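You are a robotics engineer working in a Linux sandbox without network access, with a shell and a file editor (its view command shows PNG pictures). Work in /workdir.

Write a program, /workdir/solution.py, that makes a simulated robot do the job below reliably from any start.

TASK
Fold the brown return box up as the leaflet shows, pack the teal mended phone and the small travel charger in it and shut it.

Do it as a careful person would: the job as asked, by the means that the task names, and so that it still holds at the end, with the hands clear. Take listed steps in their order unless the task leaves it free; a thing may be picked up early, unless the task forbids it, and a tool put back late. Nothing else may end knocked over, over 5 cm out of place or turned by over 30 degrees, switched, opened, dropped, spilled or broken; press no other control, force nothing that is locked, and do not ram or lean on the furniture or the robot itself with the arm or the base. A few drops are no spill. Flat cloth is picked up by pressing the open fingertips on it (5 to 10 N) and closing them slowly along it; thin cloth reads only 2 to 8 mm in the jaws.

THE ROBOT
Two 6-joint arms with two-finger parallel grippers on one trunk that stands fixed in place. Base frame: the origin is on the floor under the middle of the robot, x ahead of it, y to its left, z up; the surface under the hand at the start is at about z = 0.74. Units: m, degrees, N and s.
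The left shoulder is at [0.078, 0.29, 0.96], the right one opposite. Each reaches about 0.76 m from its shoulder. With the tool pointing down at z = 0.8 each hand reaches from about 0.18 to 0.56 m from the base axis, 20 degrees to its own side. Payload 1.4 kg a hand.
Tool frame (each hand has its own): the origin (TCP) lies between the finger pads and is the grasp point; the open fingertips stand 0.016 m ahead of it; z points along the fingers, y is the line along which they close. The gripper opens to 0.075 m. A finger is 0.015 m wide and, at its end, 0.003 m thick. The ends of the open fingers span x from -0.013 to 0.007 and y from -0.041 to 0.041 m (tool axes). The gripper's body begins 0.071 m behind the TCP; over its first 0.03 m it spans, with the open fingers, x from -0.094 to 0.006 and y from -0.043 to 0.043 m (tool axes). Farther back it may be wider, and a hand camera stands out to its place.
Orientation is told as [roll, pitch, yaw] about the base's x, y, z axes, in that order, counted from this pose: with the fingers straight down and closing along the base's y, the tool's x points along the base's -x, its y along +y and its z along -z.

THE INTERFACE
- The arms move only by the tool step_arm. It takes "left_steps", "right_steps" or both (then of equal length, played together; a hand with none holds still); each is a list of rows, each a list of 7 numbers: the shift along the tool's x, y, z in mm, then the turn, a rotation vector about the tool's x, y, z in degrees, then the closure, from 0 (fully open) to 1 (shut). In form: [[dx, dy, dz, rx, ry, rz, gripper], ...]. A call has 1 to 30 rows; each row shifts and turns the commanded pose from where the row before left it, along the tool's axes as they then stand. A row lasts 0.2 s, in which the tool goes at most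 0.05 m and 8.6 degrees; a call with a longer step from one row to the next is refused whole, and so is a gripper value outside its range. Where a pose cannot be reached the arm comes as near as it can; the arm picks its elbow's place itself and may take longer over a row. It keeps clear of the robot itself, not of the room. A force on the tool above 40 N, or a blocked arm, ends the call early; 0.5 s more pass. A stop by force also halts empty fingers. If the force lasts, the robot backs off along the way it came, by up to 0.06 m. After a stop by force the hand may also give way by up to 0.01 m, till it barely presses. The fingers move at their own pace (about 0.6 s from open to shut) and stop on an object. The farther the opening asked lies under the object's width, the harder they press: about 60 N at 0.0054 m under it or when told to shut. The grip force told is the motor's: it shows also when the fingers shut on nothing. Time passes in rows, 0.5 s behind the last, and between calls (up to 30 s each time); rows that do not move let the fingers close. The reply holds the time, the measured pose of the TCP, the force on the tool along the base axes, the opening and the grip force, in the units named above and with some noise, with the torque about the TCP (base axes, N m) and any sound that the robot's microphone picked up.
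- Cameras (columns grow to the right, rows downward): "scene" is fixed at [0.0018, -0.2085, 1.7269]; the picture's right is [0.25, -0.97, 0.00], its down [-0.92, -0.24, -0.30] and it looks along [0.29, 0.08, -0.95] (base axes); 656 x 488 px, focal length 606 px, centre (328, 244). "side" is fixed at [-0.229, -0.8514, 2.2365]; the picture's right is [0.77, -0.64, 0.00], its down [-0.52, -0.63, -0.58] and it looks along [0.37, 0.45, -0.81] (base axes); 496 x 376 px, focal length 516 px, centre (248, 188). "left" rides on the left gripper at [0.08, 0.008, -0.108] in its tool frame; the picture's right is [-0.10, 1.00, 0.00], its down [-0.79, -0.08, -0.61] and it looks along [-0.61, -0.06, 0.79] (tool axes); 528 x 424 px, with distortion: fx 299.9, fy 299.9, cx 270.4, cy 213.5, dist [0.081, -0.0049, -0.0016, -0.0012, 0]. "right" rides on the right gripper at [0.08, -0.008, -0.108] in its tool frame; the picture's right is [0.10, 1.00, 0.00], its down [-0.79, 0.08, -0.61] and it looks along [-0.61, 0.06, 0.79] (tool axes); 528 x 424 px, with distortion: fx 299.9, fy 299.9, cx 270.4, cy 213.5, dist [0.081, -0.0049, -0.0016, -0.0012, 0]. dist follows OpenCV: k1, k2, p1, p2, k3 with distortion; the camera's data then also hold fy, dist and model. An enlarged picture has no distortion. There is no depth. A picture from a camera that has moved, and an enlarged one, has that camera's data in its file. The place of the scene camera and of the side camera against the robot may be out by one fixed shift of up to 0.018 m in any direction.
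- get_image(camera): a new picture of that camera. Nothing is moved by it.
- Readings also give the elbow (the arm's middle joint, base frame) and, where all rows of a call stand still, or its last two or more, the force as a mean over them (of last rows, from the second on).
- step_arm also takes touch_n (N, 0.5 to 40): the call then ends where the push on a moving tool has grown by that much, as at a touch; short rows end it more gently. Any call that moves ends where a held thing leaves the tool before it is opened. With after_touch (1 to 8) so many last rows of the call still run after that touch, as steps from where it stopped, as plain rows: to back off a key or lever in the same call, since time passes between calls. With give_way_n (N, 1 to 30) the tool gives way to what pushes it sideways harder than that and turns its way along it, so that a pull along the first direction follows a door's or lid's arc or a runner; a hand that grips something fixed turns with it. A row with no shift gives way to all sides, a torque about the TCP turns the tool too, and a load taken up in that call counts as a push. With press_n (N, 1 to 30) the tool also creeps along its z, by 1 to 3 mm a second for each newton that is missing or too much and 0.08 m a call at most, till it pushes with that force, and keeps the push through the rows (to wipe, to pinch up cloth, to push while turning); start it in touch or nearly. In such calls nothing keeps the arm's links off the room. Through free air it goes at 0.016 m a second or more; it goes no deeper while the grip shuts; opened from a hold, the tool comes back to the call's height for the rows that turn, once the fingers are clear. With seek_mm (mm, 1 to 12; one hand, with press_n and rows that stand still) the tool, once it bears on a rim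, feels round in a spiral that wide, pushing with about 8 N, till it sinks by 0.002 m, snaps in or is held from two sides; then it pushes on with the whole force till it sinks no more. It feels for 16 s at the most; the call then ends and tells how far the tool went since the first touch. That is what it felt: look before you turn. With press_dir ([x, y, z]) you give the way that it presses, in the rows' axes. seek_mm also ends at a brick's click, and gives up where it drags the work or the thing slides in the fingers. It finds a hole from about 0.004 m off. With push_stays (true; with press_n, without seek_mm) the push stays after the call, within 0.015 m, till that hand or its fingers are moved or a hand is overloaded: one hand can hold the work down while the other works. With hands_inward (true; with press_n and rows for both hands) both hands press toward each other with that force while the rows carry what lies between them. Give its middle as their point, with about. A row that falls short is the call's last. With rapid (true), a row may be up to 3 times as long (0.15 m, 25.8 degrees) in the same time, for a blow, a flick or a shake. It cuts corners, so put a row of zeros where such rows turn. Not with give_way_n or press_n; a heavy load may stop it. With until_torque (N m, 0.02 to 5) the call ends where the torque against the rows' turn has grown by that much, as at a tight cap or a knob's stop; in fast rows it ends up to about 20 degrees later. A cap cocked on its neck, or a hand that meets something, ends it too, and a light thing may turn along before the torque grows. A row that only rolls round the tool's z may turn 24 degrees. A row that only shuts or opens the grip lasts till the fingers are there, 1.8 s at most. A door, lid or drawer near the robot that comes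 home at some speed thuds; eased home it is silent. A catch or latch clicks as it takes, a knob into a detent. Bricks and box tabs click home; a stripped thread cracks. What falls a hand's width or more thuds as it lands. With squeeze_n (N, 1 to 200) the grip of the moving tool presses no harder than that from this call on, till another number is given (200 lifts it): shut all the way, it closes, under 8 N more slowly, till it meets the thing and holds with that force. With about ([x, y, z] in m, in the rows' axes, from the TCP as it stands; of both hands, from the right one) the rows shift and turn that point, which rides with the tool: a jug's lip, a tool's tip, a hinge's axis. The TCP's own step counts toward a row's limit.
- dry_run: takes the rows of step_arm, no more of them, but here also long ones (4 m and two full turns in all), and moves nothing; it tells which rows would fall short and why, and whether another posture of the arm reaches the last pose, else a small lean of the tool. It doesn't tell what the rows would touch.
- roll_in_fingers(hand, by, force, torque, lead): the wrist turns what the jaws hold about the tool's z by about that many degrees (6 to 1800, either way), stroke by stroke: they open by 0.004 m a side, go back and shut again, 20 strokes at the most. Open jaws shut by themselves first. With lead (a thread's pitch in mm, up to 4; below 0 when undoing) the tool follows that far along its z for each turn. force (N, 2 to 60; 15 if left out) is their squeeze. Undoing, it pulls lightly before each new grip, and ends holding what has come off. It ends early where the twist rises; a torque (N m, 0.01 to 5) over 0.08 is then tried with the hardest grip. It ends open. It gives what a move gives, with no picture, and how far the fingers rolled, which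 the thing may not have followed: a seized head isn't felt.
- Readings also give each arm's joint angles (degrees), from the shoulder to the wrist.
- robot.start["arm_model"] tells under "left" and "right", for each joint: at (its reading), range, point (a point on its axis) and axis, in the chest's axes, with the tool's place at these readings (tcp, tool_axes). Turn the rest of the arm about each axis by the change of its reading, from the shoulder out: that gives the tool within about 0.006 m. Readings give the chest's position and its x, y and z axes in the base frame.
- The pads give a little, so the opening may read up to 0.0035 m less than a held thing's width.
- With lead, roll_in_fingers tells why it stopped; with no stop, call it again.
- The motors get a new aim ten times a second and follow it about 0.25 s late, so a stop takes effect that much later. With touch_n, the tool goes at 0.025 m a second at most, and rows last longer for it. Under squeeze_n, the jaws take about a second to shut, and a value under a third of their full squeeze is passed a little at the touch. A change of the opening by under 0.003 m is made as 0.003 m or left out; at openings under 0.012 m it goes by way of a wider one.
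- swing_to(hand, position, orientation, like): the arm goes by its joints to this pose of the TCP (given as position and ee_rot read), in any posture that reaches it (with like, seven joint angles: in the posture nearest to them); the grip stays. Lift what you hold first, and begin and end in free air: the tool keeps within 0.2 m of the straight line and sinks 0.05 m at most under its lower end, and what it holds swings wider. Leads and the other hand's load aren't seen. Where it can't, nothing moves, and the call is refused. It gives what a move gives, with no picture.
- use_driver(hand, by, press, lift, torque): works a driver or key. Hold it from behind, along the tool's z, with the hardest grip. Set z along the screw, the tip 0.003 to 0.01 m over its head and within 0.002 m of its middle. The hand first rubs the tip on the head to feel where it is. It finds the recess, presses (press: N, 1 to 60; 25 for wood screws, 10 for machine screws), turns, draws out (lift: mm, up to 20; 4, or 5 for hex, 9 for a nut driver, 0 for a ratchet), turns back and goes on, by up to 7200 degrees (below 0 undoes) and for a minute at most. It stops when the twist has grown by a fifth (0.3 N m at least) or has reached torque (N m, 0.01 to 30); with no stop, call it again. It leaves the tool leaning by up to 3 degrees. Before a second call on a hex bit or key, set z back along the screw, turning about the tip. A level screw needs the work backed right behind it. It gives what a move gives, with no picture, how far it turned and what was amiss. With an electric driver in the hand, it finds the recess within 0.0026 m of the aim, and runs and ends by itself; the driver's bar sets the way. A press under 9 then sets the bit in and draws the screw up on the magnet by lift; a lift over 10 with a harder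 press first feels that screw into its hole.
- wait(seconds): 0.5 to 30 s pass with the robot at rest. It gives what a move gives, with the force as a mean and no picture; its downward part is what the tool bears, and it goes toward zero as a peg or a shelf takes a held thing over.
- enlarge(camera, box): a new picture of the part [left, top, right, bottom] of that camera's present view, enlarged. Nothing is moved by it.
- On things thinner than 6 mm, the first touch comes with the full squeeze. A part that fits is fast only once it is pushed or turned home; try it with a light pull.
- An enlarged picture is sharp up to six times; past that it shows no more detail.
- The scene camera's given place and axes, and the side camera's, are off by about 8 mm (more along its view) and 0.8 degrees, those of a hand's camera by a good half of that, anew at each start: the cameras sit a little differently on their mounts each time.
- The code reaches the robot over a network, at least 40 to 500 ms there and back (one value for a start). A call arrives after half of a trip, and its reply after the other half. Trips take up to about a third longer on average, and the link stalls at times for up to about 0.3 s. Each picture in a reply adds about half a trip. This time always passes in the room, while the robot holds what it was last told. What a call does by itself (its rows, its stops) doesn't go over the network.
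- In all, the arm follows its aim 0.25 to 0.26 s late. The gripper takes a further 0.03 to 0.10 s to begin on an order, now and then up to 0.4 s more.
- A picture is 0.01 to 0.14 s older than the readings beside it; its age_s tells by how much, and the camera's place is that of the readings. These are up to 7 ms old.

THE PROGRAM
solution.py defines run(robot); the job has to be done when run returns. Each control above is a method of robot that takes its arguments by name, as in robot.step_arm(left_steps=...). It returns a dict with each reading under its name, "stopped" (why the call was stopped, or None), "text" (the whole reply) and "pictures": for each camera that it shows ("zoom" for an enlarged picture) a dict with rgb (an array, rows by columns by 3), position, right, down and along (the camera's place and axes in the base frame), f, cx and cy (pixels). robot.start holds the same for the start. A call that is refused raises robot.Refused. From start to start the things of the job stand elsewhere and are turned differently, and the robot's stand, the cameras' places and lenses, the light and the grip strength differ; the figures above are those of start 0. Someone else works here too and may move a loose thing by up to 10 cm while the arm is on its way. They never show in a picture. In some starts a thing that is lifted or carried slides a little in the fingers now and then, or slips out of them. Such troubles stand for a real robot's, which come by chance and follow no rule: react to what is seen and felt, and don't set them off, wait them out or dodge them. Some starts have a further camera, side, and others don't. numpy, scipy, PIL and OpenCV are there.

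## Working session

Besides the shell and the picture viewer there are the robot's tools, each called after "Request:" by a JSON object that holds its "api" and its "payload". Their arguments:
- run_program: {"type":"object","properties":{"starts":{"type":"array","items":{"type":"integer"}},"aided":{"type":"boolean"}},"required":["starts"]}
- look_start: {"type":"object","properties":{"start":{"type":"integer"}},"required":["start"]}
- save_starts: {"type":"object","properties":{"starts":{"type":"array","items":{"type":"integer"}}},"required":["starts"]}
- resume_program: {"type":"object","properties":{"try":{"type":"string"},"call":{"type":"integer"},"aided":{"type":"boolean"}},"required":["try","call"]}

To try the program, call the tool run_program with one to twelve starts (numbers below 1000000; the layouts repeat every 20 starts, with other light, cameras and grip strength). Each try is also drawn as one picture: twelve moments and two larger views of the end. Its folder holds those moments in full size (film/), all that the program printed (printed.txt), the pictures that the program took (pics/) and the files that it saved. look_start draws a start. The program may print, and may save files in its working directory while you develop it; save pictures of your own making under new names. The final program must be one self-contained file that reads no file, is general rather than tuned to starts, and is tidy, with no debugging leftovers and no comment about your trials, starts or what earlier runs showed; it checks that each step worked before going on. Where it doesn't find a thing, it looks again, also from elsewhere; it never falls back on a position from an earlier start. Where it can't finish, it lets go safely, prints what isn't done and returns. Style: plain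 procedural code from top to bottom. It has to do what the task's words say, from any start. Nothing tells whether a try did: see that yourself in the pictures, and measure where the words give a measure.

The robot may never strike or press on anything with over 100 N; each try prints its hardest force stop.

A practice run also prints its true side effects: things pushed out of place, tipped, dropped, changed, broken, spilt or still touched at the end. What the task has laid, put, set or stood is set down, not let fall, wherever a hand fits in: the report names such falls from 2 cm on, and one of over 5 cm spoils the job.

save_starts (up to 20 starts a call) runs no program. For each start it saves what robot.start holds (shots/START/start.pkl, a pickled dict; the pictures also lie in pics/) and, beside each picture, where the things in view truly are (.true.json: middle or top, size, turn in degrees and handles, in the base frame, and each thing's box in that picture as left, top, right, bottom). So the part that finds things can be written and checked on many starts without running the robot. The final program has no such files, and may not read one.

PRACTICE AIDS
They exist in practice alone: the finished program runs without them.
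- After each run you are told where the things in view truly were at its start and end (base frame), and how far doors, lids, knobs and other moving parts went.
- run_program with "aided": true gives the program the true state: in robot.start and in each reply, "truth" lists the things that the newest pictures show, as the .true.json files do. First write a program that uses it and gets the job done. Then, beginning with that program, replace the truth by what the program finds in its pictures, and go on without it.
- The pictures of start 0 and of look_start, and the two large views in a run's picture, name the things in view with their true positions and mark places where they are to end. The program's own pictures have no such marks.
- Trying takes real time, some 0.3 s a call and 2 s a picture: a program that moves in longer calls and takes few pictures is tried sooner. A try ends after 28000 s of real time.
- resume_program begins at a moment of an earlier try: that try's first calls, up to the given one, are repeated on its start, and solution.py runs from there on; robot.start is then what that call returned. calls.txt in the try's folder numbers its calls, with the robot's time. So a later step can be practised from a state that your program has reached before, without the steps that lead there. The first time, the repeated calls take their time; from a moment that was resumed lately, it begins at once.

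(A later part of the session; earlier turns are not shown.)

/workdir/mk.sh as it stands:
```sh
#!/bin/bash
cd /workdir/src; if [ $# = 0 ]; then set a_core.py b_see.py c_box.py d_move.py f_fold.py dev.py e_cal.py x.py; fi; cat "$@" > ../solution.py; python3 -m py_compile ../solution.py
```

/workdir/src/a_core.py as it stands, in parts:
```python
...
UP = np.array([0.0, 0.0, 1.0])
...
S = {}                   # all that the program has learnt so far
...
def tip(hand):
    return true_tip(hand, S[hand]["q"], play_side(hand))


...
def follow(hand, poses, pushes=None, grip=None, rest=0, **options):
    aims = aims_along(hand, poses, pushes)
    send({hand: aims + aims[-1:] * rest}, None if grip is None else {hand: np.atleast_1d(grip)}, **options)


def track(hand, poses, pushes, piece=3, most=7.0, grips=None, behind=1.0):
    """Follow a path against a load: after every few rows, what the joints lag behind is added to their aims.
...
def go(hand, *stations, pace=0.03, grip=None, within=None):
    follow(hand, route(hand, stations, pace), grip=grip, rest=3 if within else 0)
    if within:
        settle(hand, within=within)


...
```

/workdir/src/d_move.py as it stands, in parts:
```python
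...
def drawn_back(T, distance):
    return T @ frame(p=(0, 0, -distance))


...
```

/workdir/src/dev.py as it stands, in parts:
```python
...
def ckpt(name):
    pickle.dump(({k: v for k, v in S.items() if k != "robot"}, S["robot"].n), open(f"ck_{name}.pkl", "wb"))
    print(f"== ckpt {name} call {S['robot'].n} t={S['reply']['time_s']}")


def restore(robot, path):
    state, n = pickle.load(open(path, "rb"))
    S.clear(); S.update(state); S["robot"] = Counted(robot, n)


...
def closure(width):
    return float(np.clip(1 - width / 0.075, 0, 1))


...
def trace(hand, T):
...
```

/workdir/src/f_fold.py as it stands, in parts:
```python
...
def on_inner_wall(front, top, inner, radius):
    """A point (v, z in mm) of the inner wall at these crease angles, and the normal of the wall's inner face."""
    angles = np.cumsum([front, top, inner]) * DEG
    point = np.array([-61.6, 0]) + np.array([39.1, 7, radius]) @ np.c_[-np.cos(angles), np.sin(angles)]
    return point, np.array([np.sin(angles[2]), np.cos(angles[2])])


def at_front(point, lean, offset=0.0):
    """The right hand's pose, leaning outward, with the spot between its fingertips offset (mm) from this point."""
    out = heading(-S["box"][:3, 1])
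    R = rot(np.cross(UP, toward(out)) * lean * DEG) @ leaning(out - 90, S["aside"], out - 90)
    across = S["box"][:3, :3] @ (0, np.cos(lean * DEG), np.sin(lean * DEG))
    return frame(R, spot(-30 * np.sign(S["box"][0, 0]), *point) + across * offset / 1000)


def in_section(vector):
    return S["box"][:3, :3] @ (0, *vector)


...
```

```bash
cd /workdir && cat src/dev.py src/e_cal.py src/x.py; ls runs/038_start6 runs/038_start6/*/ | head -100
```

```text
# ---------------------------------------------------------------- development only
import pickle, time, os
np.set_printoptions(suppress=True, precision=1, linewidth=200)


class Counted:
    def __init__(self, robot, n=0):
        self.robot, self.n, self.start, self.Refused, self.last = robot, n, robot.start, robot.Refused, robot.start

    def __getattr__(self, name):
        def call(**kw):
            self.n += 1
            self.last = getattr(self.robot, name)(**kw)
            return self.last
        return call


def ckpt(name):
    pickle.dump(({k: v for k, v in S.items() if k != "robot"}, S["robot"].n), open(f"ck_{name}.pkl", "wb"))
    print(f"== ckpt {name} call {S['robot'].n} t={S['reply']['time_s']}")


def restore(robot, path):
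    state, n = pickle.load(open(path, "rb"))
    S.clear(); S.update(state); S["robot"] = Counted(robot, n)


def truth():
    return {t["name"].replace("brown return box", "").strip() or "box": t for t in S["robot"].last.get("truth", [])}


def tell(label="", *hands):
    t = truth()
    s = label
    for k, v in t.items():
        if "now" in v and "peak" not in label and "angles" in S: S["angles"][short(k)] = v["now"]
    for h in hands:
        s += f" {h[0]}tip {carry(inv(S['box']), tip(h)[:3, 3]) * 1000} w {S[h]['width'] * 1000:.1f} F {np.array(S['reply'][h + '_wrist_force'])}"
    if "box" in t: s += f" box {t['box']['centre']} {t['box']['yaw']} tilt {t['box']['tilt']}"
    s += " | " + ", ".join(f"{short(k).replace('left ', 'L').replace('right ', 'R')} {v['now']:.0f}" for k, v in t.items() if "now" in v and abs(v["now"]) > 0.9)
    snd = {k: v for k, v in S["reply"].items() if "sound" in k or "hear" in k}
    print(s, snd or "")


def keep(name, picture):
    pickle.dump((picture, truth(), {k: S[k] for k in ("box", "angles", "gauge") if k in S}), open(f"p_{name}.pkl", "wb"))
    cv2.imwrite(f"p_{name}.png", picture["rgb"][..., ::-1])


def snap(name, r=0.15, c=None):
    c = S["box"][:3, 3] if c is None else c
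    keep(name, look_closely(c + corners((-r * 700, r * 700), (-r * 700, r * 700), (0, 40))))


def short(k):
    return {"front wall": "front", "wall top": "top", "inner wall": "inner", "back wall": "back", "lid flap": "flap"}.get(k, k.replace("lid wing", "wing"))


def cheat(name=None):
    """Follow the box by the truth (aided runs only)."""
    p = look_closely(spot(0, 30) + corners((-190, 190), (-190, 190), (0, 40)))
    t = truth()
    if "box" in t:
        T = lying(*t["box"]["centre"][:2], t["box"]["yaw"] * DEG)
        if "gauge" not in S: S["gauge"] = S["box"] @ inv(T)
        S["box"] = S["gauge"] @ T
    for k, v in t.items():
        if "now" in v: S["angles"][short(k)] = v["now"]
    if name:
        keep(name, p); tell(name)


def peek(label, *hands):
    p = look(hands[0])
    t = truth()
    keep(f"{S['robot'].n}_" + label.replace(" ", "_"), p)
    tell(label, *hands)


def closure(width):
    return float(np.clip(1 - width / 0.075, 0, 1))


observe = cheat


def inbox_(p):
    return carry(inv(S["box"]), p) * 1000


def trace(hand, T):
    snd = S["reply"].get("text", "")
    snd = [l for l in snd.splitlines() if "sound" in l or "click" in l or "thud" in l or "hear" in l]
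    if snd: print(snd)
    p = look(S["trace"] if S["trace"] in HANDS else hand)
    keep(f"{S['robot'].n}_tr", p)
    t = truth()
    print(f"w{S[hand]['width'] * 1000:.0f}", inbox_(tip(hand)[:3, 3]), inbox_(tip(hand)[:3, 3]) - inbox_(T[:3, 3]), "F", inbox_(np.array(S["reply"][hand + "_wrist_force"]) / 1000 + S["box"][:3, 3]),
          ", ".join(f"{short(k).replace('left ', 'L').replace('right ', 'R')} {v['now']:.0f}" for k, v in t.items() if "now" in v and abs(v["now"]) > 2.9 and any(w in k for w in S.get("watch", [""]))))


def survey(hand, plan):
    middle = carry(S["box"], (0, 0.02, 0))
    heading = np.arctan2(*(middle - ARM_FOOT[hand])[1::-1])
    for i, (pitch, roll, turn, distance) in enumerate(plan):
        for extra in range(0, 40, 5):
            R = rz(heading) @ ry(-(pitch + extra) * DEG) @ rx(roll * DEG) @ POINT_DOWN @ rz(turn * DEG)
            T = viewpoint(hand, middle, R, distance)
            if slack(hand, T) > 3: break
        else:
            continue
        a = S[hand]["aim"]; b = joints_for(hand, T)
        n = int(np.abs(b - a).max() / (6 * DEG)) + 1
        send({hand: list(np.linspace(a, b, n + 1)[1:]) + [b] * 2})
        p = look(hand)
        ok = use_view(p)
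        if not ok: print(hand, i, extra, "no fit")
        if i == 0: calibrate()


def startup(robot):
    begin(Counted(robot))
    for hand in HANDS:
        swing(hand, park(hand))
    S["scene"] = look("scene")
    score, S["box"] = search_blank(S["scene"])
    print("blank", score, S["box"][:3, 3] * 1000, yaw_of(S["box"]) / DEG)
    S.update(spells=[S["box"]], scene_views=[], errors=np.zeros(42))
    print(use_view(look_closely(carry(S["box"], np.c_[OUTLINE * 1.1, 0 * OUTLINE[:, 0]]))))
    calibrate()
    plan = [(5, 0, 0, .36), (0, 0, 60, .3), (25, 25, 50, .26), (30, 0, 0, .2), (25, -25, -50, .26), (0, 0, -60, .28), (0, 0, 0, .22)]
    for hand in HANDS:
        survey(hand, plan)
        go(hand, shifted(tip(hand), UP * .08), park(hand))
    t = time.process_time()
    r = calibrate()
    S["calibrated"] = True
    print("cal", time.process_time() - t, np.sqrt((r ** 2).mean()), np.abs(r).max(), [len(S[h]["apexes"]) for h in HANDS], S["box"][:3, 3] * 1000, yaw_of(S["box"]) / DEG)
    ckpt("cal")


def run(robot):
    restore(robot, "/workdir/runs/037_start6/ck_creased.pkl")
    S["watch"] = ["front", "top", "inner", "side"]
    S["trace"] = "right"
    roll_front()
    ckpt("squeezed")
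    ease_off("right", [tip("right")] * 2)
    set_grip("right", closure(0.03), squeeze_n=200)
    go("right", drawn_back(tip("right"), 0.04), pace=0.01)
    withdraw("right")
    cheat("front")
    snap("front2", .12)
    ckpt("front")
runs/038_start6:
calls.txt
ck_down.pkl
ck_front.pkl
ck_squeezed.pkl
film
film.png
p_298_tr.pkl
p_298_tr.png
p_300_tr.pkl
p_300_tr.png
p_302_tr.pkl
p_302_tr.png
p_304_tr.pkl
p_304_tr.png
p_306_tr.pkl
p_306_tr.png
p_308_tr.pkl
p_308_tr.png
p_310_tr.pkl
p_310_tr.png
p_312_tr.pkl
p_312_tr.png
p_314_tr.pkl
p_314_tr.png
p_316_tr.pkl
p_316_tr.png
p_318_tr.pkl
p_318_tr.png
p_320_tr.pkl
p_320_tr.png
p_322_tr.pkl
p_322_tr.png
p_324_tr.pkl
p_324_tr.png
p_326_tr.pkl
p_326_tr.png
p_328_tr.pkl
p_328_tr.png
p_330_tr.pkl
p_330_tr.png
p_332_tr.pkl
p_332_tr.png
p_334_tr.pkl
p_334_tr.png
p_336_tr.pkl
p_336_tr.png
p_338_tr.pkl
p_338_tr.png
p_340_tr.pkl
p_340_tr.png
p_342_tr.pkl
p_342_tr.png
p_344_tr.pkl
p_344_tr.png
p_346_tr.pkl
p_346_tr.png
p_348_tr.pkl
p_348_tr.png
p_350_tr.pkl
p_350_tr.png
p_352_tr.pkl
p_352_tr.png
p_358_tr.pkl
p_358_tr.png
p_360_tr.pkl
p_360_tr.png
p_front.pkl
p_front.png
p_front2.pkl
p_front2.png
pics
printed.txt
solution.py

runs/038_start6/film/:
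00_387s.png
01_409s.png
02_409s.png
03_431s.png
04_431s.png
05_455s.png
06_455s.png
07_480s.png
08_480s.png
09_506s.png
10_506s.png
11_506s.png

runs/038_start6/pics/:
343_right.json
343_right.png
348_right.json
348_right.png
350_right.json
350_right.png
352_right.json
352_right.png
354_right.json
354_right.png
```

```bash
cd /workdir && cat src/b_see.py; cat runs/038_start6/printed.txt
```

```text
# ---------------------------------------------------------------- the blank (mm; u to its right, v toward the lid)

HALF_OUTLINE = [
    (27.5, -145.3), (30.5, -148.3), (60.5, -148.3), (63, -145.3), (75.8, -145.3), (78.7, -107.7), (79, -102),
    (83.3, -102), (83.3, -68), (82, -62), (82.5, -59), (84.8, -59), (84.8, -109.3), (109.3, -109.3), (119, -89.5),
    (119, -59), (121, -59), (121, 59), (119, 59), (119, 85), (109, 105), (85, 105), (85, 59), (82, 59), (82, 102),
    (78.3, 102), (78.3, 107.3), (83.5, 108.2), (88.3, 111.3), (96.3, 119.5), (102.5, 129), (108.4, 141),
    (108.4, 195.5), (78.3, 208), (78.3, 215), (72.3, 215.5), (60.5, 245.3)]
OUTLINE = np.array(HALF_OUTLINE + [(-u, v) for u, v in HALF_OUTLINE[::-1]]) / 1000


def edge_samples(polygon, step, shortest):
    """Points along a polygon's longer edges, with the outward normals."""
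    turn = np.sign(cv2.contourArea(polygon.astype(np.float32), True))
    points, normals = [], []
    for a, b in zip(polygon, np.roll(polygon, -1, 0)):
        length = norm(b - a)
        if length >= shortest:
            n = max(1, int((length - 0.003) / step))
            for t in (np.arange(n) + 0.5) / n:
                points.append(a + (b - a) * (0.0015 + t * (length - 0.003)) / length)
                normals.append(turn * np.array([b[1] - a[1], a[0] - b[0]]) / length)
    return np.array(points), np.array(normals)


def lying(x, y, yaw):
    return frame(rz(yaw), (x, y, BOARD_Z + CARD / 2))


# ---------------------------------------------------------------- cameras

def camera_frame(picture):
    u, _, v = np.linalg.svd(np.stack([picture["right"], picture["down"], picture["along"]], 1))
    return frame(u @ v, picture["position"])


def pixels(picture, X):
    """Where points given in the camera's own axes fall in the picture."""
    depth = np.maximum(X[..., 2], 1e-3)
    x, y = X[..., 0] / depth, X[..., 1] / depth
    if picture.get("dist") is not None:
        k1, k2, p1, p2, k3 = picture["dist"]
        r2 = np.minimum(x * x + y * y, 4)
        k = 1 + r2 * (k1 + r2 * (k2 + r2 * k3))
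        x, y = x * k + 2 * p1 * x * y + p2 * (r2 + 2 * x * x), y * k + p1 * (r2 + 2 * y * y) + 2 * p2 * x * y
    return np.stack([picture["cx"] + picture["f"] * x, picture["cy"] + picture.get("fy", picture["f"]) * y], -1)


def project(picture, X):
    return pixels(picture, carry(inv(picture["pose"]), X))


def hand_camera(hand, q, side, fix=None):
    fix = S[hand]["fix"] if fix is None else fix
    return true_tip(hand, q, side, fix) @ S[hand]["mount"] @ nudge(fix[12:18])


def look(camera):
    picture = dict(S["robot"].get_image(camera=camera)["pictures"][camera])
    if camera in HANDS:
        picture.update(hand=camera, q=S[camera]["q"], side=play_side(camera), width=S[camera]["width"])
        picture["pose"] = hand_camera(camera, picture["q"], picture["side"])
    else:
        picture["pose"] = camera_frame(picture) @ nudge(S.get("scene_fix", np.zeros(6)))
    picture["hidden"] = robot_mask(picture)
    return picture


def look_closely(points):
    """An enlarged part of the scene camera's view that holds these points."""
    view = S["scene"]
    spots = project(view, points)
    middle, half = (spots.max(0) + spots.min(0)) / 2, (spots.max(0) - spots.min(0)) / 2 + 8
    size = np.array(view["rgb"].shape[1::-1])
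    half = size * np.clip((half / size).max(), 1 / 12, 0.5)
    middle = np.clip(middle, half, size - half)
    box = [int(v) for v in (*(middle - half), *(middle + half))]
    picture = dict(S["robot"].enlarge(camera="scene", box=box)["pictures"]["zoom"])
    picture["pose"] = camera_frame(picture) @ nudge(S.get("scene_fix", np.zeros(6)))
    picture["hidden"] = robot_mask(picture)
    return picture


def corners(xs, ys, zs):
    return np.array([(x, y, z) for x in xs for y in ys for z in zs]) / 1000


def hand_shapes(width):
    """Convex pieces of a gripper, in the axes of its fingertips."""
    shapes = []
    for s in (-1, 1):
        half = width * 500
        cuts = [corners((back, 7), (s * half, s * (half + thick)), (-depth,))
                for depth, back, thick in ((0, -6, 2.5), (29, -32, 8), (52, -55, 18), (77, -98, 28), (90, -98, 28))]
        shapes += [np.vstack(pair) for pair in zip(cuts, cuts[1:])]
    return shapes + [corners((-98, 10), (-48 - width * 100, 48 + width * 100), (-82, -112))]


def arm_shapes(hand):
    """Convex pieces of a whole arm as it stands, in the base frame."""
    T = tip(hand)
    shapes = [carry(T, s) for s in hand_shapes(S[hand]["width"])]
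    shapes += [carry(T, corners((-80, -8), (-36, 36), (-110, -165))), carry(T, corners((-20, 80), (-2, 18), (-117, -133))),
               carry(T, corners((72, 112), (-20, 24), (-106, -146)))]
    joints = links(hand, S[hand]["q"])[:4]
    ball = np.vstack([corners((-577, 577), (-577, 577), (-577, 577)), np.eye(3), -np.eye(3)])
    for a, b, radius in zip(joints, joints[1:], (0.06, 0.055, 0.065)):
        shapes.append(np.vstack([a + ball * radius, b + ball * radius]))
    return shapes


def robot_mask(picture):
    """The part of a picture that the robot may cover."""
    mask = np.zeros(picture["rgb"].shape[:2], np.uint8)
    for hand in HANDS:
        shapes = arm_shapes(hand)
        for shape in shapes[:9] if picture.get("hand") == hand else shapes:
            X = carry(inv(picture["pose"]), shape)
            if (X[:, 2] > 0.01).sum() > 2:
                spots = np.clip(pixels(picture, X[X[:, 2] > 0.01]), -5000, 5000)
                cv2.fillConvexPoly(mask, cv2.convexHull(spots.astype(np.int32)), 1)
    grow = 9 if S.get("calibrated") else 31
    return cv2.dilate(mask, np.ones((grow, grow), np.uint8)) > 0


def sample(image, spots):
    spots = spots.astype(np.float32)
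    return cv2.remap(image, spots[..., 0], spots[..., 1], cv2.INTER_LINEAR, borderValue=(np.nan,) * 3)


def brownness(picture):
    rgb = cv2.GaussianBlur(picture["rgb"].astype(np.float32), (0, 0), 0.7)
    return rgb[..., 0] - rgb[..., 2]


def steepest_fall(image, spots, normals, reach):
    """How far along each normal the image falls most steeply, and by how much."""
    steps = np.arange(-reach - 1, reach + 1.01, 0.5)
    profile = sample(image, spots[:, None] + steps[None, :, None] * normals[:, None])
    fall = profile[:, :-4] - profile[:, 4:]
    seen = np.isfinite(fall[:, fall.shape[1] // 2])
    fall = np.nan_to_num(fall)
    i, k = np.arange(len(fall)), np.clip(fall.argmax(1), 1, fall.shape[1] - 2)
    a, b, c = fall[i, k - 1], fall[i, k], fall[i, k + 1]
    return steps[2:-2][k] + 0.5 * np.clip(0.5 * (a - c) / np.minimum(a - 2 * b + c, -1e-6), -1, 1), b * seen


def from_above(picture, image, xs, ys, z):
    """The image as a map of the plane at height z: rows along x, columns along y."""
    x, y = np.meshgrid(xs, ys, indexing="ij")
    X = carry(inv(picture["pose"]), np.stack([x, y, np.full_like(x, z)], -1))
    spots = pixels(picture, X)
    spots[X[..., 2] < 0.02] = -9
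    return sample(image, spots)


def warmth(picture):
    rgb = cv2.GaussianBlur(picture["rgb"].astype(np.float32), (0, 0), 0.8)
    return (rgb[..., 0] - rgb[..., 2]) / (rgb[..., 0] + rgb[..., 2] + 10)


def search_blank(picture):
    """The best match of the blank's outline on the table, and how clearly it stands out."""
    cell, half = 0.005, 56
    xs, ys = np.arange(-0.1, 1.0, cell), np.arange(-0.5, 0.75, cell)
    image = warmth(picture)
    image[picture["hidden"]] = np.nan
    view = from_above(picture, image, xs, ys, BOARD_Z + CARD)
    known = np.isfinite(view).astype(np.float32)
    view = np.nan_to_num(view)
    best = (-1, None)
    for yaw in np.arange(0, 360, 5) * DEG:
        inside = np.zeros((2 * half + 1,) * 2, np.uint8)
        cv2.fillPoly(inside, [np.int32(((OUTLINE @ rz(yaw)[:2, :2].T)[:, ::-1] / cell + half) * 16)], 1, shift=4)
        around = cv2.dilate(inside, np.ones((9, 9), np.uint8)) - inside
        rim = inside - cv2.erode(inside, np.ones((9, 9), np.uint8))
        means = []
        for part in (rim, around):
            part = (part / part.sum()).astype(np.float32)
            share = cv2.matchTemplate(known, part, cv2.TM_CCORR)
            means.append(cv2.matchTemplate(view, part, cv2.TM_CCORR) / np.maximum(share, 0.01))
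        score = (means[0] - means[1]) * np.sqrt(np.clip(share, 0, 1)) * (share > 0.4)
        i, j = np.unravel_index(score.argmax(), score.shape)
        if score[i, j] > best[0]:
            best = (score[i, j], lying(xs[i + half], ys[j + half], yaw))
    return best


def fit_blank(picture, guess, reaches=(30, 20, 10, 5, 3, 3)):
    """The flat blank's pose in the camera's axes, by its outline, with the weight that it deserves."""
    points, normals = edge_samples(OUTLINE, 0.003, 0.008)
    keep = (np.abs(np.abs(points[:, 0]) - 0.0835) > 0.0035) | (np.abs(points[:, 1]) > 0.11)
    points, normals = points[keep], np.c_[normals[keep], np.zeros(keep.sum())]
    image = brownness(picture)
    image[picture["hidden"]] = np.nan
    first = pose = inv(picture["pose"]) @ guess
    for reach in reaches:
        facing = ((inv(pose)[:2, 3] - points) * normals[:, :2]).sum(1) > 0
        X = np.c_[points, np.where(facing, -CARD / 2, CARD / 2)]
        spots = pixels(picture, carry(pose, X))
        along = pixels(picture, carry(pose, X + np.cross(UP, normals) * 0.001)) - spots
        across = along[:, ::-1] * (1, -1) / np.maximum(np.linalg.norm(along, axis=1), 1e-9)[:, None]
        across *= np.sign((across * (pixels(picture, carry(pose, X + normals * 0.001)) - spots)).sum(1))[:, None]
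        offset, fall = steepest_fall(image, spots, across, reach)
        good = (fall > 8) & (carry(pose, X)[:, 2] > 0.02)
        if good.sum() < 40:
            return None
        X, across, found = X[good], across[good], (spots + offset[:, None] * across)[good]
        for _ in range(4):
            misses = [((pixels(picture, carry(pose @ nudge(x), X)) - found) * across).sum(1)
                      for x in np.vstack([np.zeros(6), np.eye(6) * 1e-5])]
            miss, J = misses[0], (np.array(misses[1:]) - misses[0]).T / 1e-5
            weight = 1 / (1 + (miss / max(0.5, reach / 6)) ** 2) ** (2 if reach < 8 else 1)
            H = J.T @ (J * weight[:, None])
            prior = np.diag([1e3, 1e3, 1e3, 1e3, 1e3, 1e2]) * reach ** 2
            moved = inv(first) @ pose
            pull = prior @ np.r_[moved[:3, 3], rotvec(moved[:3, :3])]
            pose = pose @ nudge(-np.linalg.solve(H + prior, J.T @ (weight * miss) + pull))
    close = np.abs(miss) < 1
    if close.sum() < 50 or close.mean() < 0.7:
        return None
    return pose, np.linalg.inv(H + np.eye(6))


def find_edge(picture):
    """The board's left edge, as a frame on it whose y points off the board; None where it doesn't show."""
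    image = np.log(cv2.GaussianBlur(picture["rgb"].astype(np.float32).sum(2), (0, 0), 0.7) + 10)
    image[picture["hidden"]] = np.nan
    xs, ys = np.arange(0.15, 0.9, 0.004), np.arange(-0.1, 0.6, 0.001)
    view = from_above(picture, image, xs, ys, BOARD_Z)
    blank = np.zeros(view.shape, np.uint8)
    spots = carry(S["box"], np.c_[OUTLINE, 0 * OUTLINE[:, 0]])
    cv2.fillPoly(blank, [np.int32((spots[:, 1::-1] - (ys[0], xs[0])) / (0.001, 0.004))], 1)
    view[cv2.dilate(blank, np.ones((9, 33), np.uint8)) > 0] = np.nan
    rise = np.nan_to_num(np.roll(view, -3, 1) - np.roll(view, 3, 1))
    board = np.nanmedian(view[38:90, :int((S["box"][1, 3] - ys[0]) * 1000)])
    step = np.nan_to_num(np.roll(view, -20, 1) - np.roll(view, 20, 1))
    dark = np.maximum(np.roll(view, 20, 1), np.roll(view, 40, 1)) < board + 0.25
    rise = np.clip(rise, 0, None) * ((step > 0.2) & dark)
    rows, best = np.arange(len(xs)), (0, None)
    for slope in np.arange(-0.3, 0.3, 0.004):
        columns = np.arange(170, 530)[:, None] + np.int32(np.round(slope * (xs - 0.4) * 1000))
        score = np.minimum(rise[rows, np.clip(columns, 8, len(ys) - 9)], 0.4).sum(1)
        if score.max() > best[0]:
            best = (score.max(), np.clip(columns[score.argmax()], 8, len(ys) - 9))
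    if best[0] < 5:
        return None
    near = rise[rows[:, None], best[1][:, None] + np.arange(-7, 8)] ** 2
    strength = near.max(1)
    good = strength > 0.4 * np.percentile(strength[strength > 0.02], 70)
    found = ys[best[1]] + near @ np.arange(-7, 8) / np.maximum(near.sum(1), 1e-9) / 1000
    dx, dy, x, y = cv2.fitLine(np.float32(np.c_[xs, found][good] * 1000), cv2.DIST_WELSCH, 1.0, 0.01, 0.001).ravel()
    return frame(rz(np.arctan(dy / dx)), (0.4, (y + (400 - x) * dy / dx) / 1000, BOARD_Z))


def find_apexes(picture):
    """The corners of the two open fingertips, where they show against something bright."""
    image = cv2.GaussianBlur(picture["rgb"][..., 0].astype(np.float32), (0, 0), 0.7)
    found = []
    for s in (-1, 1):
        T = inv(S[picture["hand"]]["mount"])
        guess = pixels(picture, carry(T, np.array([APEX * (1, s, 1), APEX * (1, s, 1) + (0, s * 0.0044, -0.024)])))
        x, y = guess[0].astype(int)
        patch = image[y - 50:y + 60, x - 45:x + 45]
        low, high = np.percentile(patch, [4, 60])
        dark = (patch < (low + high) / 2).astype(np.uint8)
        count, labels = cv2.connectedComponents(cv2.morphologyEx(dark, cv2.MORPH_OPEN, np.ones((4, 4), np.uint8)))
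        finger = labels == np.bincount(labels[-1], minlength=count + 1)[1:].argmax() + 1
        rows, columns = np.nonzero(finger)
        if high < 2 * low or not len(rows) or not 10 < rows.min() < 90 or finger[rows.min() + 6].sum() > 22:
            return None
        top = np.array([columns[rows <= rows.min() + 1].mean() + x - 45, rows.min() + y - 50.0])
        down = unit(guess[1] - guess[0])
        out = s * np.array([down[1], -down[0]])
        edge = top + np.arange(7, 26)[:, None] * down
        offset, fall = steepest_fall(-image, edge, np.tile(out, (len(edge), 1)), 6)
        slope, side = np.polyfit(np.arange(7, 26), offset, 1)
        end, fall_end = steepest_fall(-image, top + (side - np.arange(2, 4.1))[:, None] * out, np.tile(-down, (3, 1)), 4)
        if min(fall.min(), fall_end.min()) < 0.2 * (high - low) or abs(slope) > 0.15:
            return None
        found.append(top + side * out - end.mean() * down)
    return np.array(found)


# ---------------------------------------------------------------- calibration

APEX = np.array([0.005, 0.0406, -0.0003])      # outer corner of an open fingertip on the camera's side
# Per arm: joint zeros, shift and tilt of its foot, shift and turn of its camera on the mount.
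FIX_GUESS = np.r_[np.zeros(10), -1.0 * DEG, np.zeros(7)]
FIX_SPREAD = np.r_[np.array([1, 1, 1, 3, 3, 3]) * DEG, [0.005] * 3, np.array([0.2, 0.3, 0.05]) * DEG,
                   [0.006] * 3, [0.4 * DEG] * 3]
SCENE_SPREAD = np.r_[[0.012] * 3, [0.8 * DEG] * 3]
VIEW_NOISE = np.diag(np.r_[[0.0005] * 3, [0.1 * DEG] * 3] ** 2)


def use_view(picture, reaches=(30, 20, 10, 5, 3, 3)):
    """Add a picture of the flat blank to what the calibration goes by."""
    fit = fit_blank(picture, S["box"], reaches)
    if fit is None:
        return False
    hand = picture.get("hand")
    view = dict(seen=fit[0], weight=np.linalg.cholesky(np.linalg.inv(fit[1] + VIEW_NOISE)).T, spell=len(S["spells"]) - 1)
    if hand:
        S[hand]["views"].append(dict(view, q=picture["q"], side=picture["side"]))
        apexes = find_apexes(picture) if picture["width"] > 0.074 else None
        if apexes is not None:
            S[hand]["apexes"].append(apexes)
            S[hand]["lens"] = {k: picture[k] for k in ("f", "fy", "cx", "cy", "dist") if k in picture}
    else:
        S["scene_views"].append(dict(view, pose=camera_frame(picture)))
    return True


def calibrate():
    """Find the errors of both arms and of the cameras, and the blank's places, that explain all views best."""
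    def unpack(x):
        fixes = {hand: FIX_GUESS + FIX_SPREAD * x[18 * i:18 * i + 18] for i, hand in enumerate(HANDS)}
        return fixes, SCENE_SPREAD * x[36:42], [lying(*p) for p in x[42:].reshape(-1, 3) * 0.01]

    def misfit(view, camera, box):
        D = inv(view["seen"]) @ inv(camera) @ box
        return view["weight"] @ np.r_[D[:3, 3], cv2.Rodrigues(D[:3, :3])[0].ravel()]

    def misfits(x):
        fixes, scene, boxes = unpack(x)
        out = [misfit(v, v["pose"] @ nudge(scene), boxes[v["spell"]]) for v in S["scene_views"]]
        for hand in HANDS:
            out += [misfit(v, hand_camera(hand, v["q"], v["side"], fixes[hand]), boxes[v["spell"]]) for v in S[hand]["views"]]
            if S[hand]["apexes"]:
                X = carry(inv(S[hand]["mount"] @ nudge(fixes[hand][12:])), [APEX * (1, -1, 1), APEX])
                out.append((pixels(S[hand]["lens"], X) - np.median(S[hand]["apexes"], 0)).ravel() / 0.4)
        return np.concatenate(out + [x[:42]])

    start = np.r_[S["errors"], np.ravel([(*T[:2, 3], yaw_of(T)) for T in S["spells"]]) * 100]
    result = least_squares(misfits, start, loss="soft_l1", f_scale=2.0, xtol=1e-5, ftol=1e-4, max_nfev=25)
    fixes, S["scene_fix"], S["spells"] = unpack(result.x)
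    S["errors"], S["box"] = result.x[:42], S["spells"][-1]
    S["scene"]["pose"] = camera_frame(S["scene"]) @ nudge(S["scene_fix"])
    for hand in HANDS:
        S[hand]["fix"] = fixes[hand]
    return result.fun


def viewpoint(hand, target, R, distance):
    """The fingertips' pose from which the hand camera has the target just ahead of the fingers."""
    return frame(R, target - R @ (S[hand]["mount"][:3, 3] + distance * unit([-0.38, 0, 0.92])))


def park(hand):
    return frame(tool(-UP, [-1, 0, 0]), (0.22, 0.46 if hand == "left" else -0.46, 0.96))
w46 [ -30.4 -120.7   36.6] [-0.4 -1.2  1. ] F [ 0.9 -1.1 -1.3] Rside 90, inner 27, front 46, Lfront ear 84, Rfront ear 86, Lside 66
w46 [ -30.1 -105.2   43.3] [-0.1 -0.1 -0.6] F [-1.6 -0.6 -1.7] Rside 90, inner 27, front 60, Lfront ear 84, Rfront ear 87, Lside 66
w46 [-30.  -86.7  50.7] [0.  2.1 1.8] F [-1.  -2.1  1. ] Rside 90, inner 32, top 3, Lfront ear 84, front 72, Rfront ear 88, Lside 66
w46 [-31.5 -72.8  47. ] [-1.5 -0.9 -2.5] F [-1.9 -2.7  2.2] Rside 90, top 4, inner 34, Lfront ear 86, front 83, Rfront ear 89, Lside 66
w46 [-31.2 -58.5  41.6] [-1.2 -3.  -4. ] F [-1.3 -3.4  3.2] top 8, Rside 90, inner 46, Lfront ear 95, front 91, Lside 66, Rfront ear 90
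w46 [-30.6 -57.3  42. ] [-0.6 -1.9 -3.7] F [-1.2 -3.4  3.3] top 8, Rside 90, inner 47, Lfront ear 96, front 91, Lside 66, Rfront ear 90
w46 [-29.8 -54.3  39.4] [ 0.2 -2.7 -1.4] F [-0.4 -4.1  2.7] top 11, Rside 90, inner 54, Lfront ear 98, front 91, Lside 67, Rfront ear 93
w43 [-29.1 -53.1  38.2] [ 0.9 -3.8  2.2] F [-1.  -6.1  8.5] top 12, Rside 90, inner 61, Lfront ear 102, front 92, Rfront ear 115, Lside 68
w37 [-28.6 -49.5  39.2] [ 1.4 -1.9  8.5] F [-1.6 -7.3 13.3] top 14, inner 65, Rside 90, Lfront ear 104, front 92, Rfront ear 126, Lside 70
w37 [-28.7 -49.2  37.5] [ 1.3 -1.5  6.8] F [-1.8 -9.8 15.1] top 14, inner 68, Rside 90, Lfront ear 106, front 93, Rfront ear 134, Lside 70
w36 [-29.1 -47.5  36. ] [0.9 0.1 5.3] F [ -2.2 -11.4  17.7] top 16, inner 69, Rside 90, Lfront ear 107, front 93, Rfront ear 149, Lside 72
w37 [-28.4 -45.9  34.8] [1.6 1.7 4.1] F [ -1.4 -10.7  19.4] top 17, inner 70, Rside 90, Lfront ear 108, front 93, Rfront ear 155, Lside 73
w33 [-28.3 -44.8  36.2] [ 1.7  3.4 10. ] F [ -3.5 -12.8  20.3] top 12, inner 79, Rside 90, Lfront ear 108, front 93, Rfront ear 156, Lside 74
w33 [-28.  -44.8  36.2] [2.  3.5 9.9] F [ -3.3 -11.   20.3] top 12, inner 80, Rside 90, Lfront ear 108, front 93, Rfront ear 156, Lside 74
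w32 [-27.9 -44.8  35.9] [2.1 3.4 9.7] F [ -2.9 -10.6  19.7] top 12, inner 81, Rside 90, Lfront ear 108, front 93, Rfront ear 156, Lside 75
w32 [-27.9 -44.8  35.6] [2.1 3.4 9.3] F [-2.8 -9.1 18.4] top 12, inner 82, Rside 90, Lfront ear 108, front 93, Rfront ear 155, Lside 76
w32 [-28.  -44.8  35.1] [2.  3.5 8.8] F [-2.6 -8.7 19.3] top 12, inner 83, Rside 90, Lfront ear 108, front 93, Rfront ear 154, Lside 76
w30 [-28.3 -43.6  36.6] [ 1.7  6.8 13.9] F [-2.9 -9.7 17.8] top 8, inner 90, Rside 90, Lfront ear 107, front 93, Rfront ear 156, Lside 77
w29 [-28.  -44.4  36.8] [ 2.   6.  14.1] F [-3.4 -9.1 17. ] top 7, inner 92, Rside 90, Lfront ear 107, front 93, Rfront ear 156, Lside 78
w28 [-27.5 -44.8  36.4] [ 2.5  5.5 13.7] F [-4.2 -8.8 18. ] top 7, inner 93, Rside 90, Lfront ear 107, front 93, Rfront ear 152, Lside 79
w28 [-27.5 -45.   35.9] [ 2.5  5.3 13.2] F [-3. -7. 18.] top 7, inner 95, Rside 90, Lfront ear 106, front 93, Rfront ear 148, Lside 80
w28 [-28.4 -44.4  35.9] [ 1.6  5.9 13.2] F [-3.4 -7.8 20.7] top 7, inner 95, Rside 90, Lfront ear 106, front 93, Rfront ear 148, Lside 80
w20 [-27.3 -46.8  39. ] [ 2.7  6.5 21.1] F [-1.8 -4.8 16.7] top 6, inner 96, Rside 90, Lfront ear 106, front 93, Rfront ear 148, Lside 80
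w20 [-26.3 -47.3  39.1] [ 3.7  6.  21.2] F [-0.9 -5.7 17.8] top 6, inner 96, Rside 90, Lfront ear 106, front 93, Rfront ear 148, Lside 80
w20 [-26.2 -47.2  39.3] [ 3.8  6.1 21.3] F [-3.5 -6.6 16.4] top 7, inner 96, Rside 90, Lfront ear 106, front 93, Rfront ear 148, Lside 80
w20 [-26.3 -47.4  39. ] [ 3.7  5.9 21. ] F [-4.4 -9.6 13.5] top 7, inner 95, Rside 90, Lfront ear 106, front 93, Rfront ear 148, Lside 80
w20 [-26.2 -47.3  38.9] [ 3.8  6.1 20.9] F [-3.6 -8.9 14.7] top 7, Rside 90, inner 95, Lfront ear 106, front 93, Rfront ear 147, Lside 80
== ckpt down call 350 t=481.8
squeezed rtip [-24.7 -51.1  45.9] w 0.0 F [-1.  -4.5 11.9] box [0.345, 0.146, 0.747] 1.0 tilt 0 | Rback ear 79, top 11, Rside 90, inner 76, Lfront ear 95, front 92, Rfront ear 113, Lside 73, Lback ear 50 
w0 [-24.7 -51.1  45.9] [ 5.3  7.  25.9] F [-1.2 -4.5 11.9] top 11, inner 76, Rside 90, Lfront ear 95, front 92, Rfront ear 113, Lside 73
w0 [-23.  -42.8  45. ] [ 7.  15.3 25. ] F [-0.7 -3.1  9.3] inner 84, top 11, Lfront ear 98, front 92, Lside 75, Rfront ear 110, Rside 86
w0 [-24.4 -44.7  42.9] [ 5.6 13.4 22.9] F [ 1.2 -0.3 16.2] inner 86, top 10, Lfront ear 98, front 92, Lside 75, Rfront ear 110, Rside 85
== ckpt squeezed call 360 t=496.1
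front box [0.342, 0.156, 0.747] -2.0 tilt 0 | Lwing 1, Lback ear 50, Lside 70, Rback ear 79, Lfront ear 82, Rside 67, inner 56, front 54 
== ckpt front call 367 t=505.8
```

```bash
cd /workdir && cat w/mont.py w/crop.py; R=runs/038_start6; python3 w/mont.py 3 528 0.7 $R/p_306_tr.png $R/p_314_tr.png $R/p_322_tr.png $R/p_330_tr.png $R/p_340_tr.png $R/p_350_tr.png
```

```text
import sys,cv2,numpy as np
def mont(files,out,cols=2,w=656,gain=1.0):
    ims=[]
    for f in files:
        im=cv2.imread(f) if isinstance(f,str) else f
        h=int(w*0.78)
        s=min(w/im.shape[1],h/im.shape[0]); im=cv2.resize(im,None,fx=s,fy=s,interpolation=cv2.INTER_AREA if s<1 else cv2.INTER_CUBIC)
        if gain!=1: im=(255*(im/255.)**(1/gain)).astype(np.uint8)
        c=np.zeros((h,w,3),np.uint8); c[:im.shape[0],:im.shape[1]]=im[:h,:w]
        if isinstance(f,str): cv2.putText(c,f.split('/')[-1][:-4],(4,16),0,.55,(0,255,255),1,cv2.LINE_AA)
        ims.append(c)
    while len(ims)%cols: ims.append(0*ims[0])
    cv2.imwrite(out,np.vstack([np.hstack(ims[i:i+cols]) for i in range(0,len(ims),cols)]))
if __name__=='__main__':
    mont(sys.argv[4:],'/workdir/w/m.png',int(sys.argv[1]),int(sys.argv[2]),float(sys.argv[3]))
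import cv2, numpy as np, sys
x0,y0,x1,y1,z,cols=map(float,sys.argv[1:7]); cols=int(cols); ims=[]
for n in sys.argv[7:]:
    im=cv2.imread(n)[int(y0):int(y1),int(x0):int(x1)]
    im=cv2.resize((255*(im/255.)**.6).astype(np.uint8),None,fx=z,fy=z,interpolation=cv2.INTER_CUBIC)
    cv2.putText(im,n.split('/')[-1][2:-4],(5,20),0,.7,(0,255,255),1); ims.append(im)
while len(ims)%cols: ims.append(ims[0]*0)
cv2.imwrite("/workdir/w/m.png",np.vstack([np.hstack(ims[i:i+cols]) for i in range(0,len(ims),cols)]))
```

View /workdir/w/m.png

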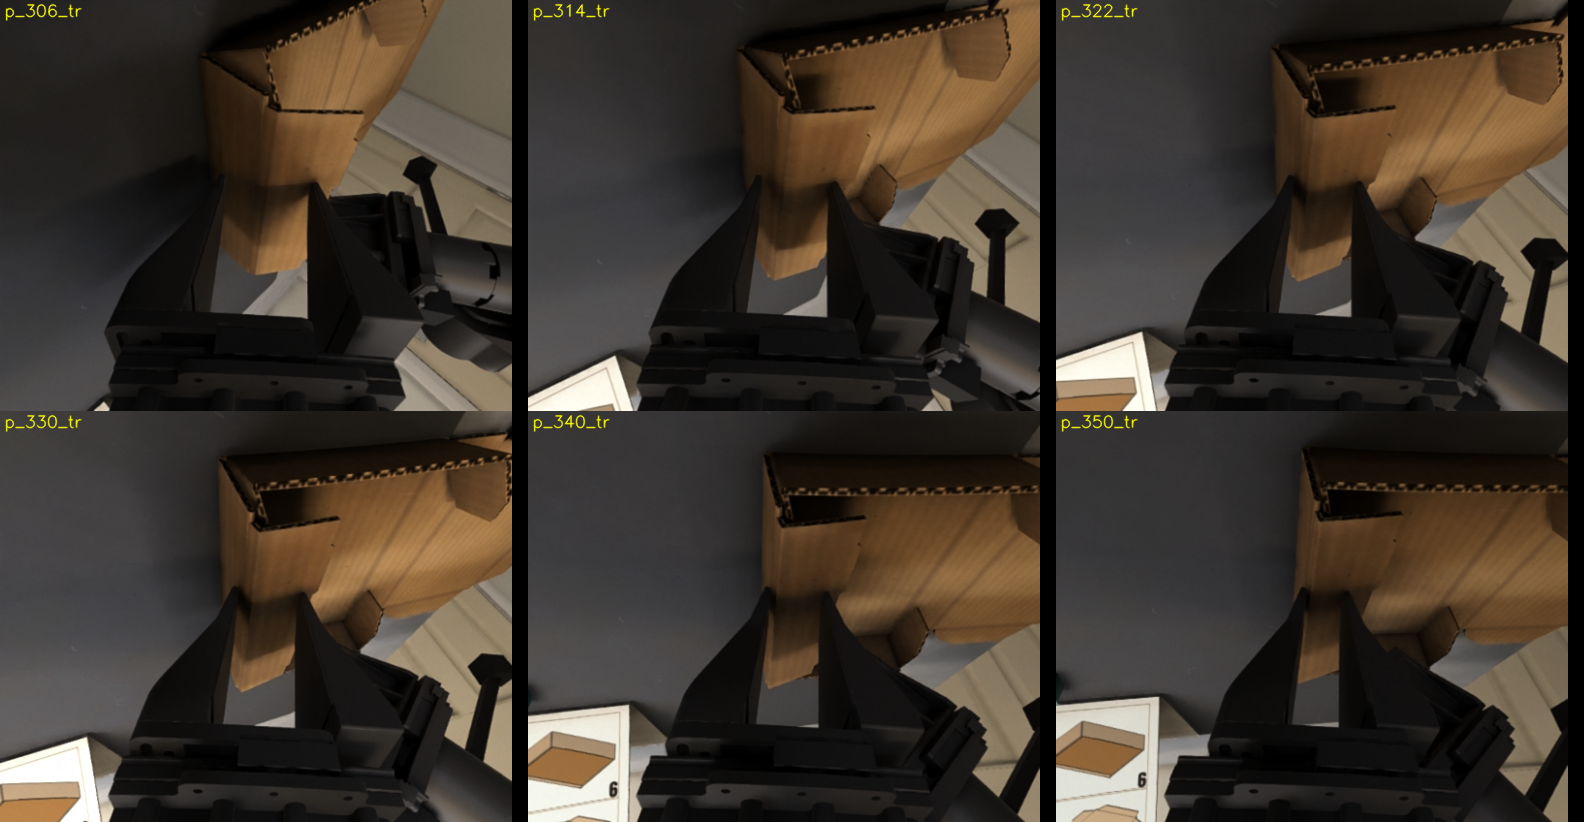

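View /workdir/runs/038_start6/film.png

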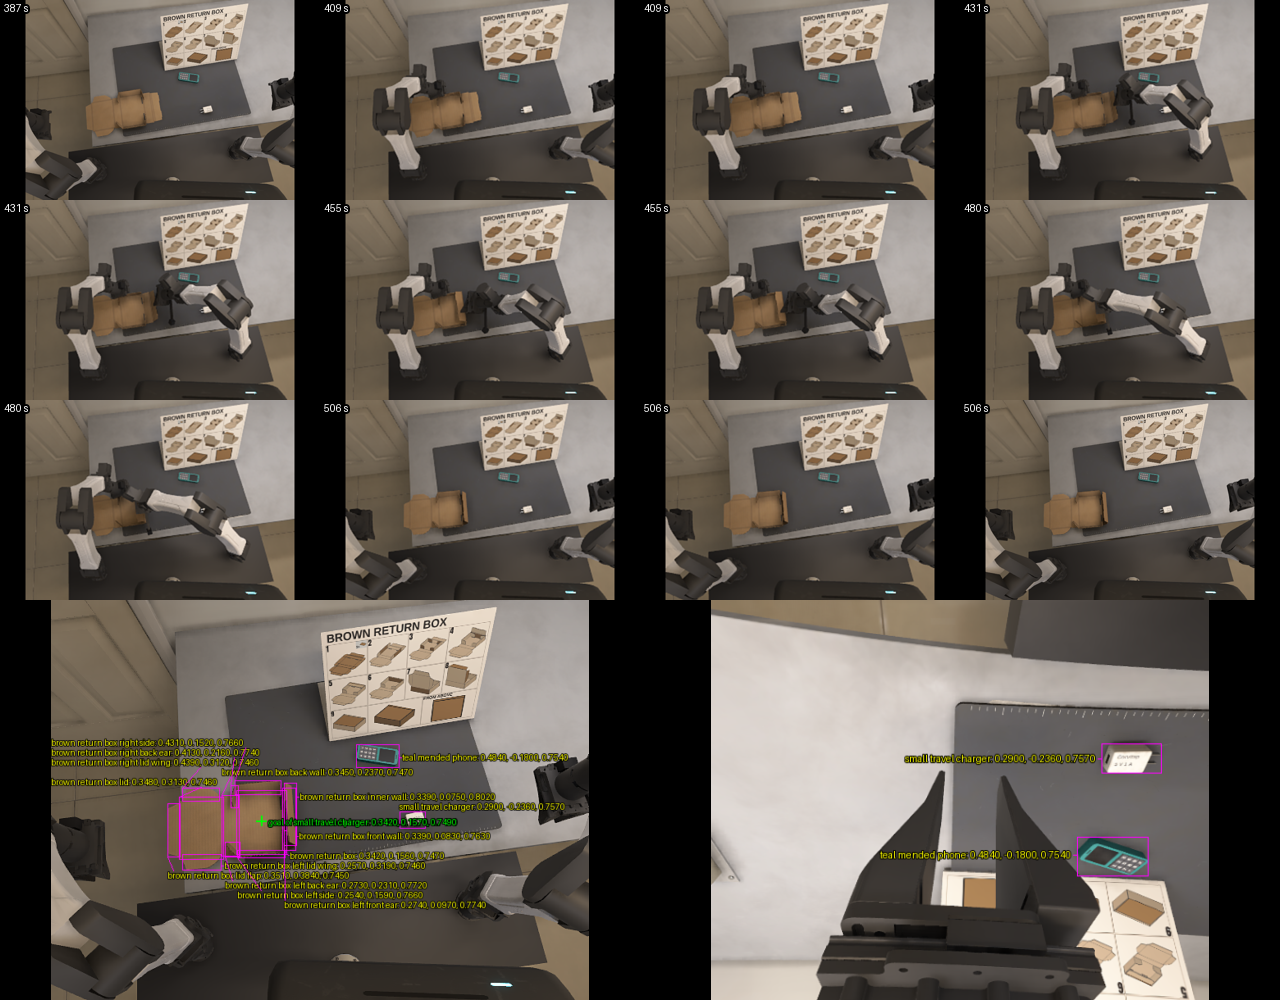

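```bash
cd /workdir && grep -h "side peak" runs/0*/printed.txt | cut -c1-220 | tail -8
cat > src/x.py <<'EOF'


def run(robot):
    restore(robot, "/workdir/runs/037_start6/ck_creased.pkl")
    S["watch"] = ["front", "top", "inner", "side"]
    states = np.vstack([np.linspace((34, 0, 25), (90, 8, 44), 15), np.linspace((90, 8, 44), (90, 14, 66), 7)[1:]])
    poses, pushes, grips = [], [], []
    for state in states:
        turn = sum(state) - 90
        point, normal = on_inner_wall(*state, np.interp(turn, (0, 80), (24, 30)))
        point = point - normal * 1.4
        lean, width = np.interp(turn, (20, 80), (48, 15)), 52
        poses.append(at_front(point, lean, -width / 2))
        force = normal * np.interp(turn, (-10, 52, 80), (0, 3.5, 6))
        pushes.append([(in_section(force), None)])
        grips.append(closure(width / 1000))
    go("right", drawn_back(poses[0], 0.045), drawn_back(poses[0], 0.02), pace=0.012, grip=grips[0])
    go("right", poses[0], pace=0.008, within=0.002)
    track("right", poses[:15], pushes[:15], grips=grips[:15], most=4)
    S["trace"] = "right"
    track("right", poses[15:], pushes[15:], grips=grips[15:], most=3)
    ckpt("level")
    for f in (8, 11, 14, 17, 20, 23, 23, 23):
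        T = tip("right")
        follow("right", [T] * 3, [[(-UP * f, None)]] * 3, rest=2)
        print(f, end=" "); trace("right", poses[-1])
    ckpt("pressed")
EOF
./mk.sh
```

```text
left side peak ltip [-63.7  -1.4  14.9] w 0.0 F [0.3 3.3 4.2] box [0.374, 0.115, 0.747] -90.0 tilt 0 | Lside 134 
right side peak rtip [60.9 -4.1  8.4] w 0.0 F [-2.2 -0.6  2. ] box [0.375, 0.12, 0.747] -90.0 tilt 0 | Lside 64 
right side peak rtip [80.3 -3.3 -1.9] w 0.0 F [-2.9 -8.1  2.3] box [0.368, 0.17, 0.747] -88.0 tilt 0 | Rside 58, Lside 70 
right side peak rtip [60.   1.3 19.6] w 0.0 F [-0.1 -4.   2.4] box [0.367, 0.172, 0.747] -88.0 tilt 0 | Rside 126, Lside 70 
```

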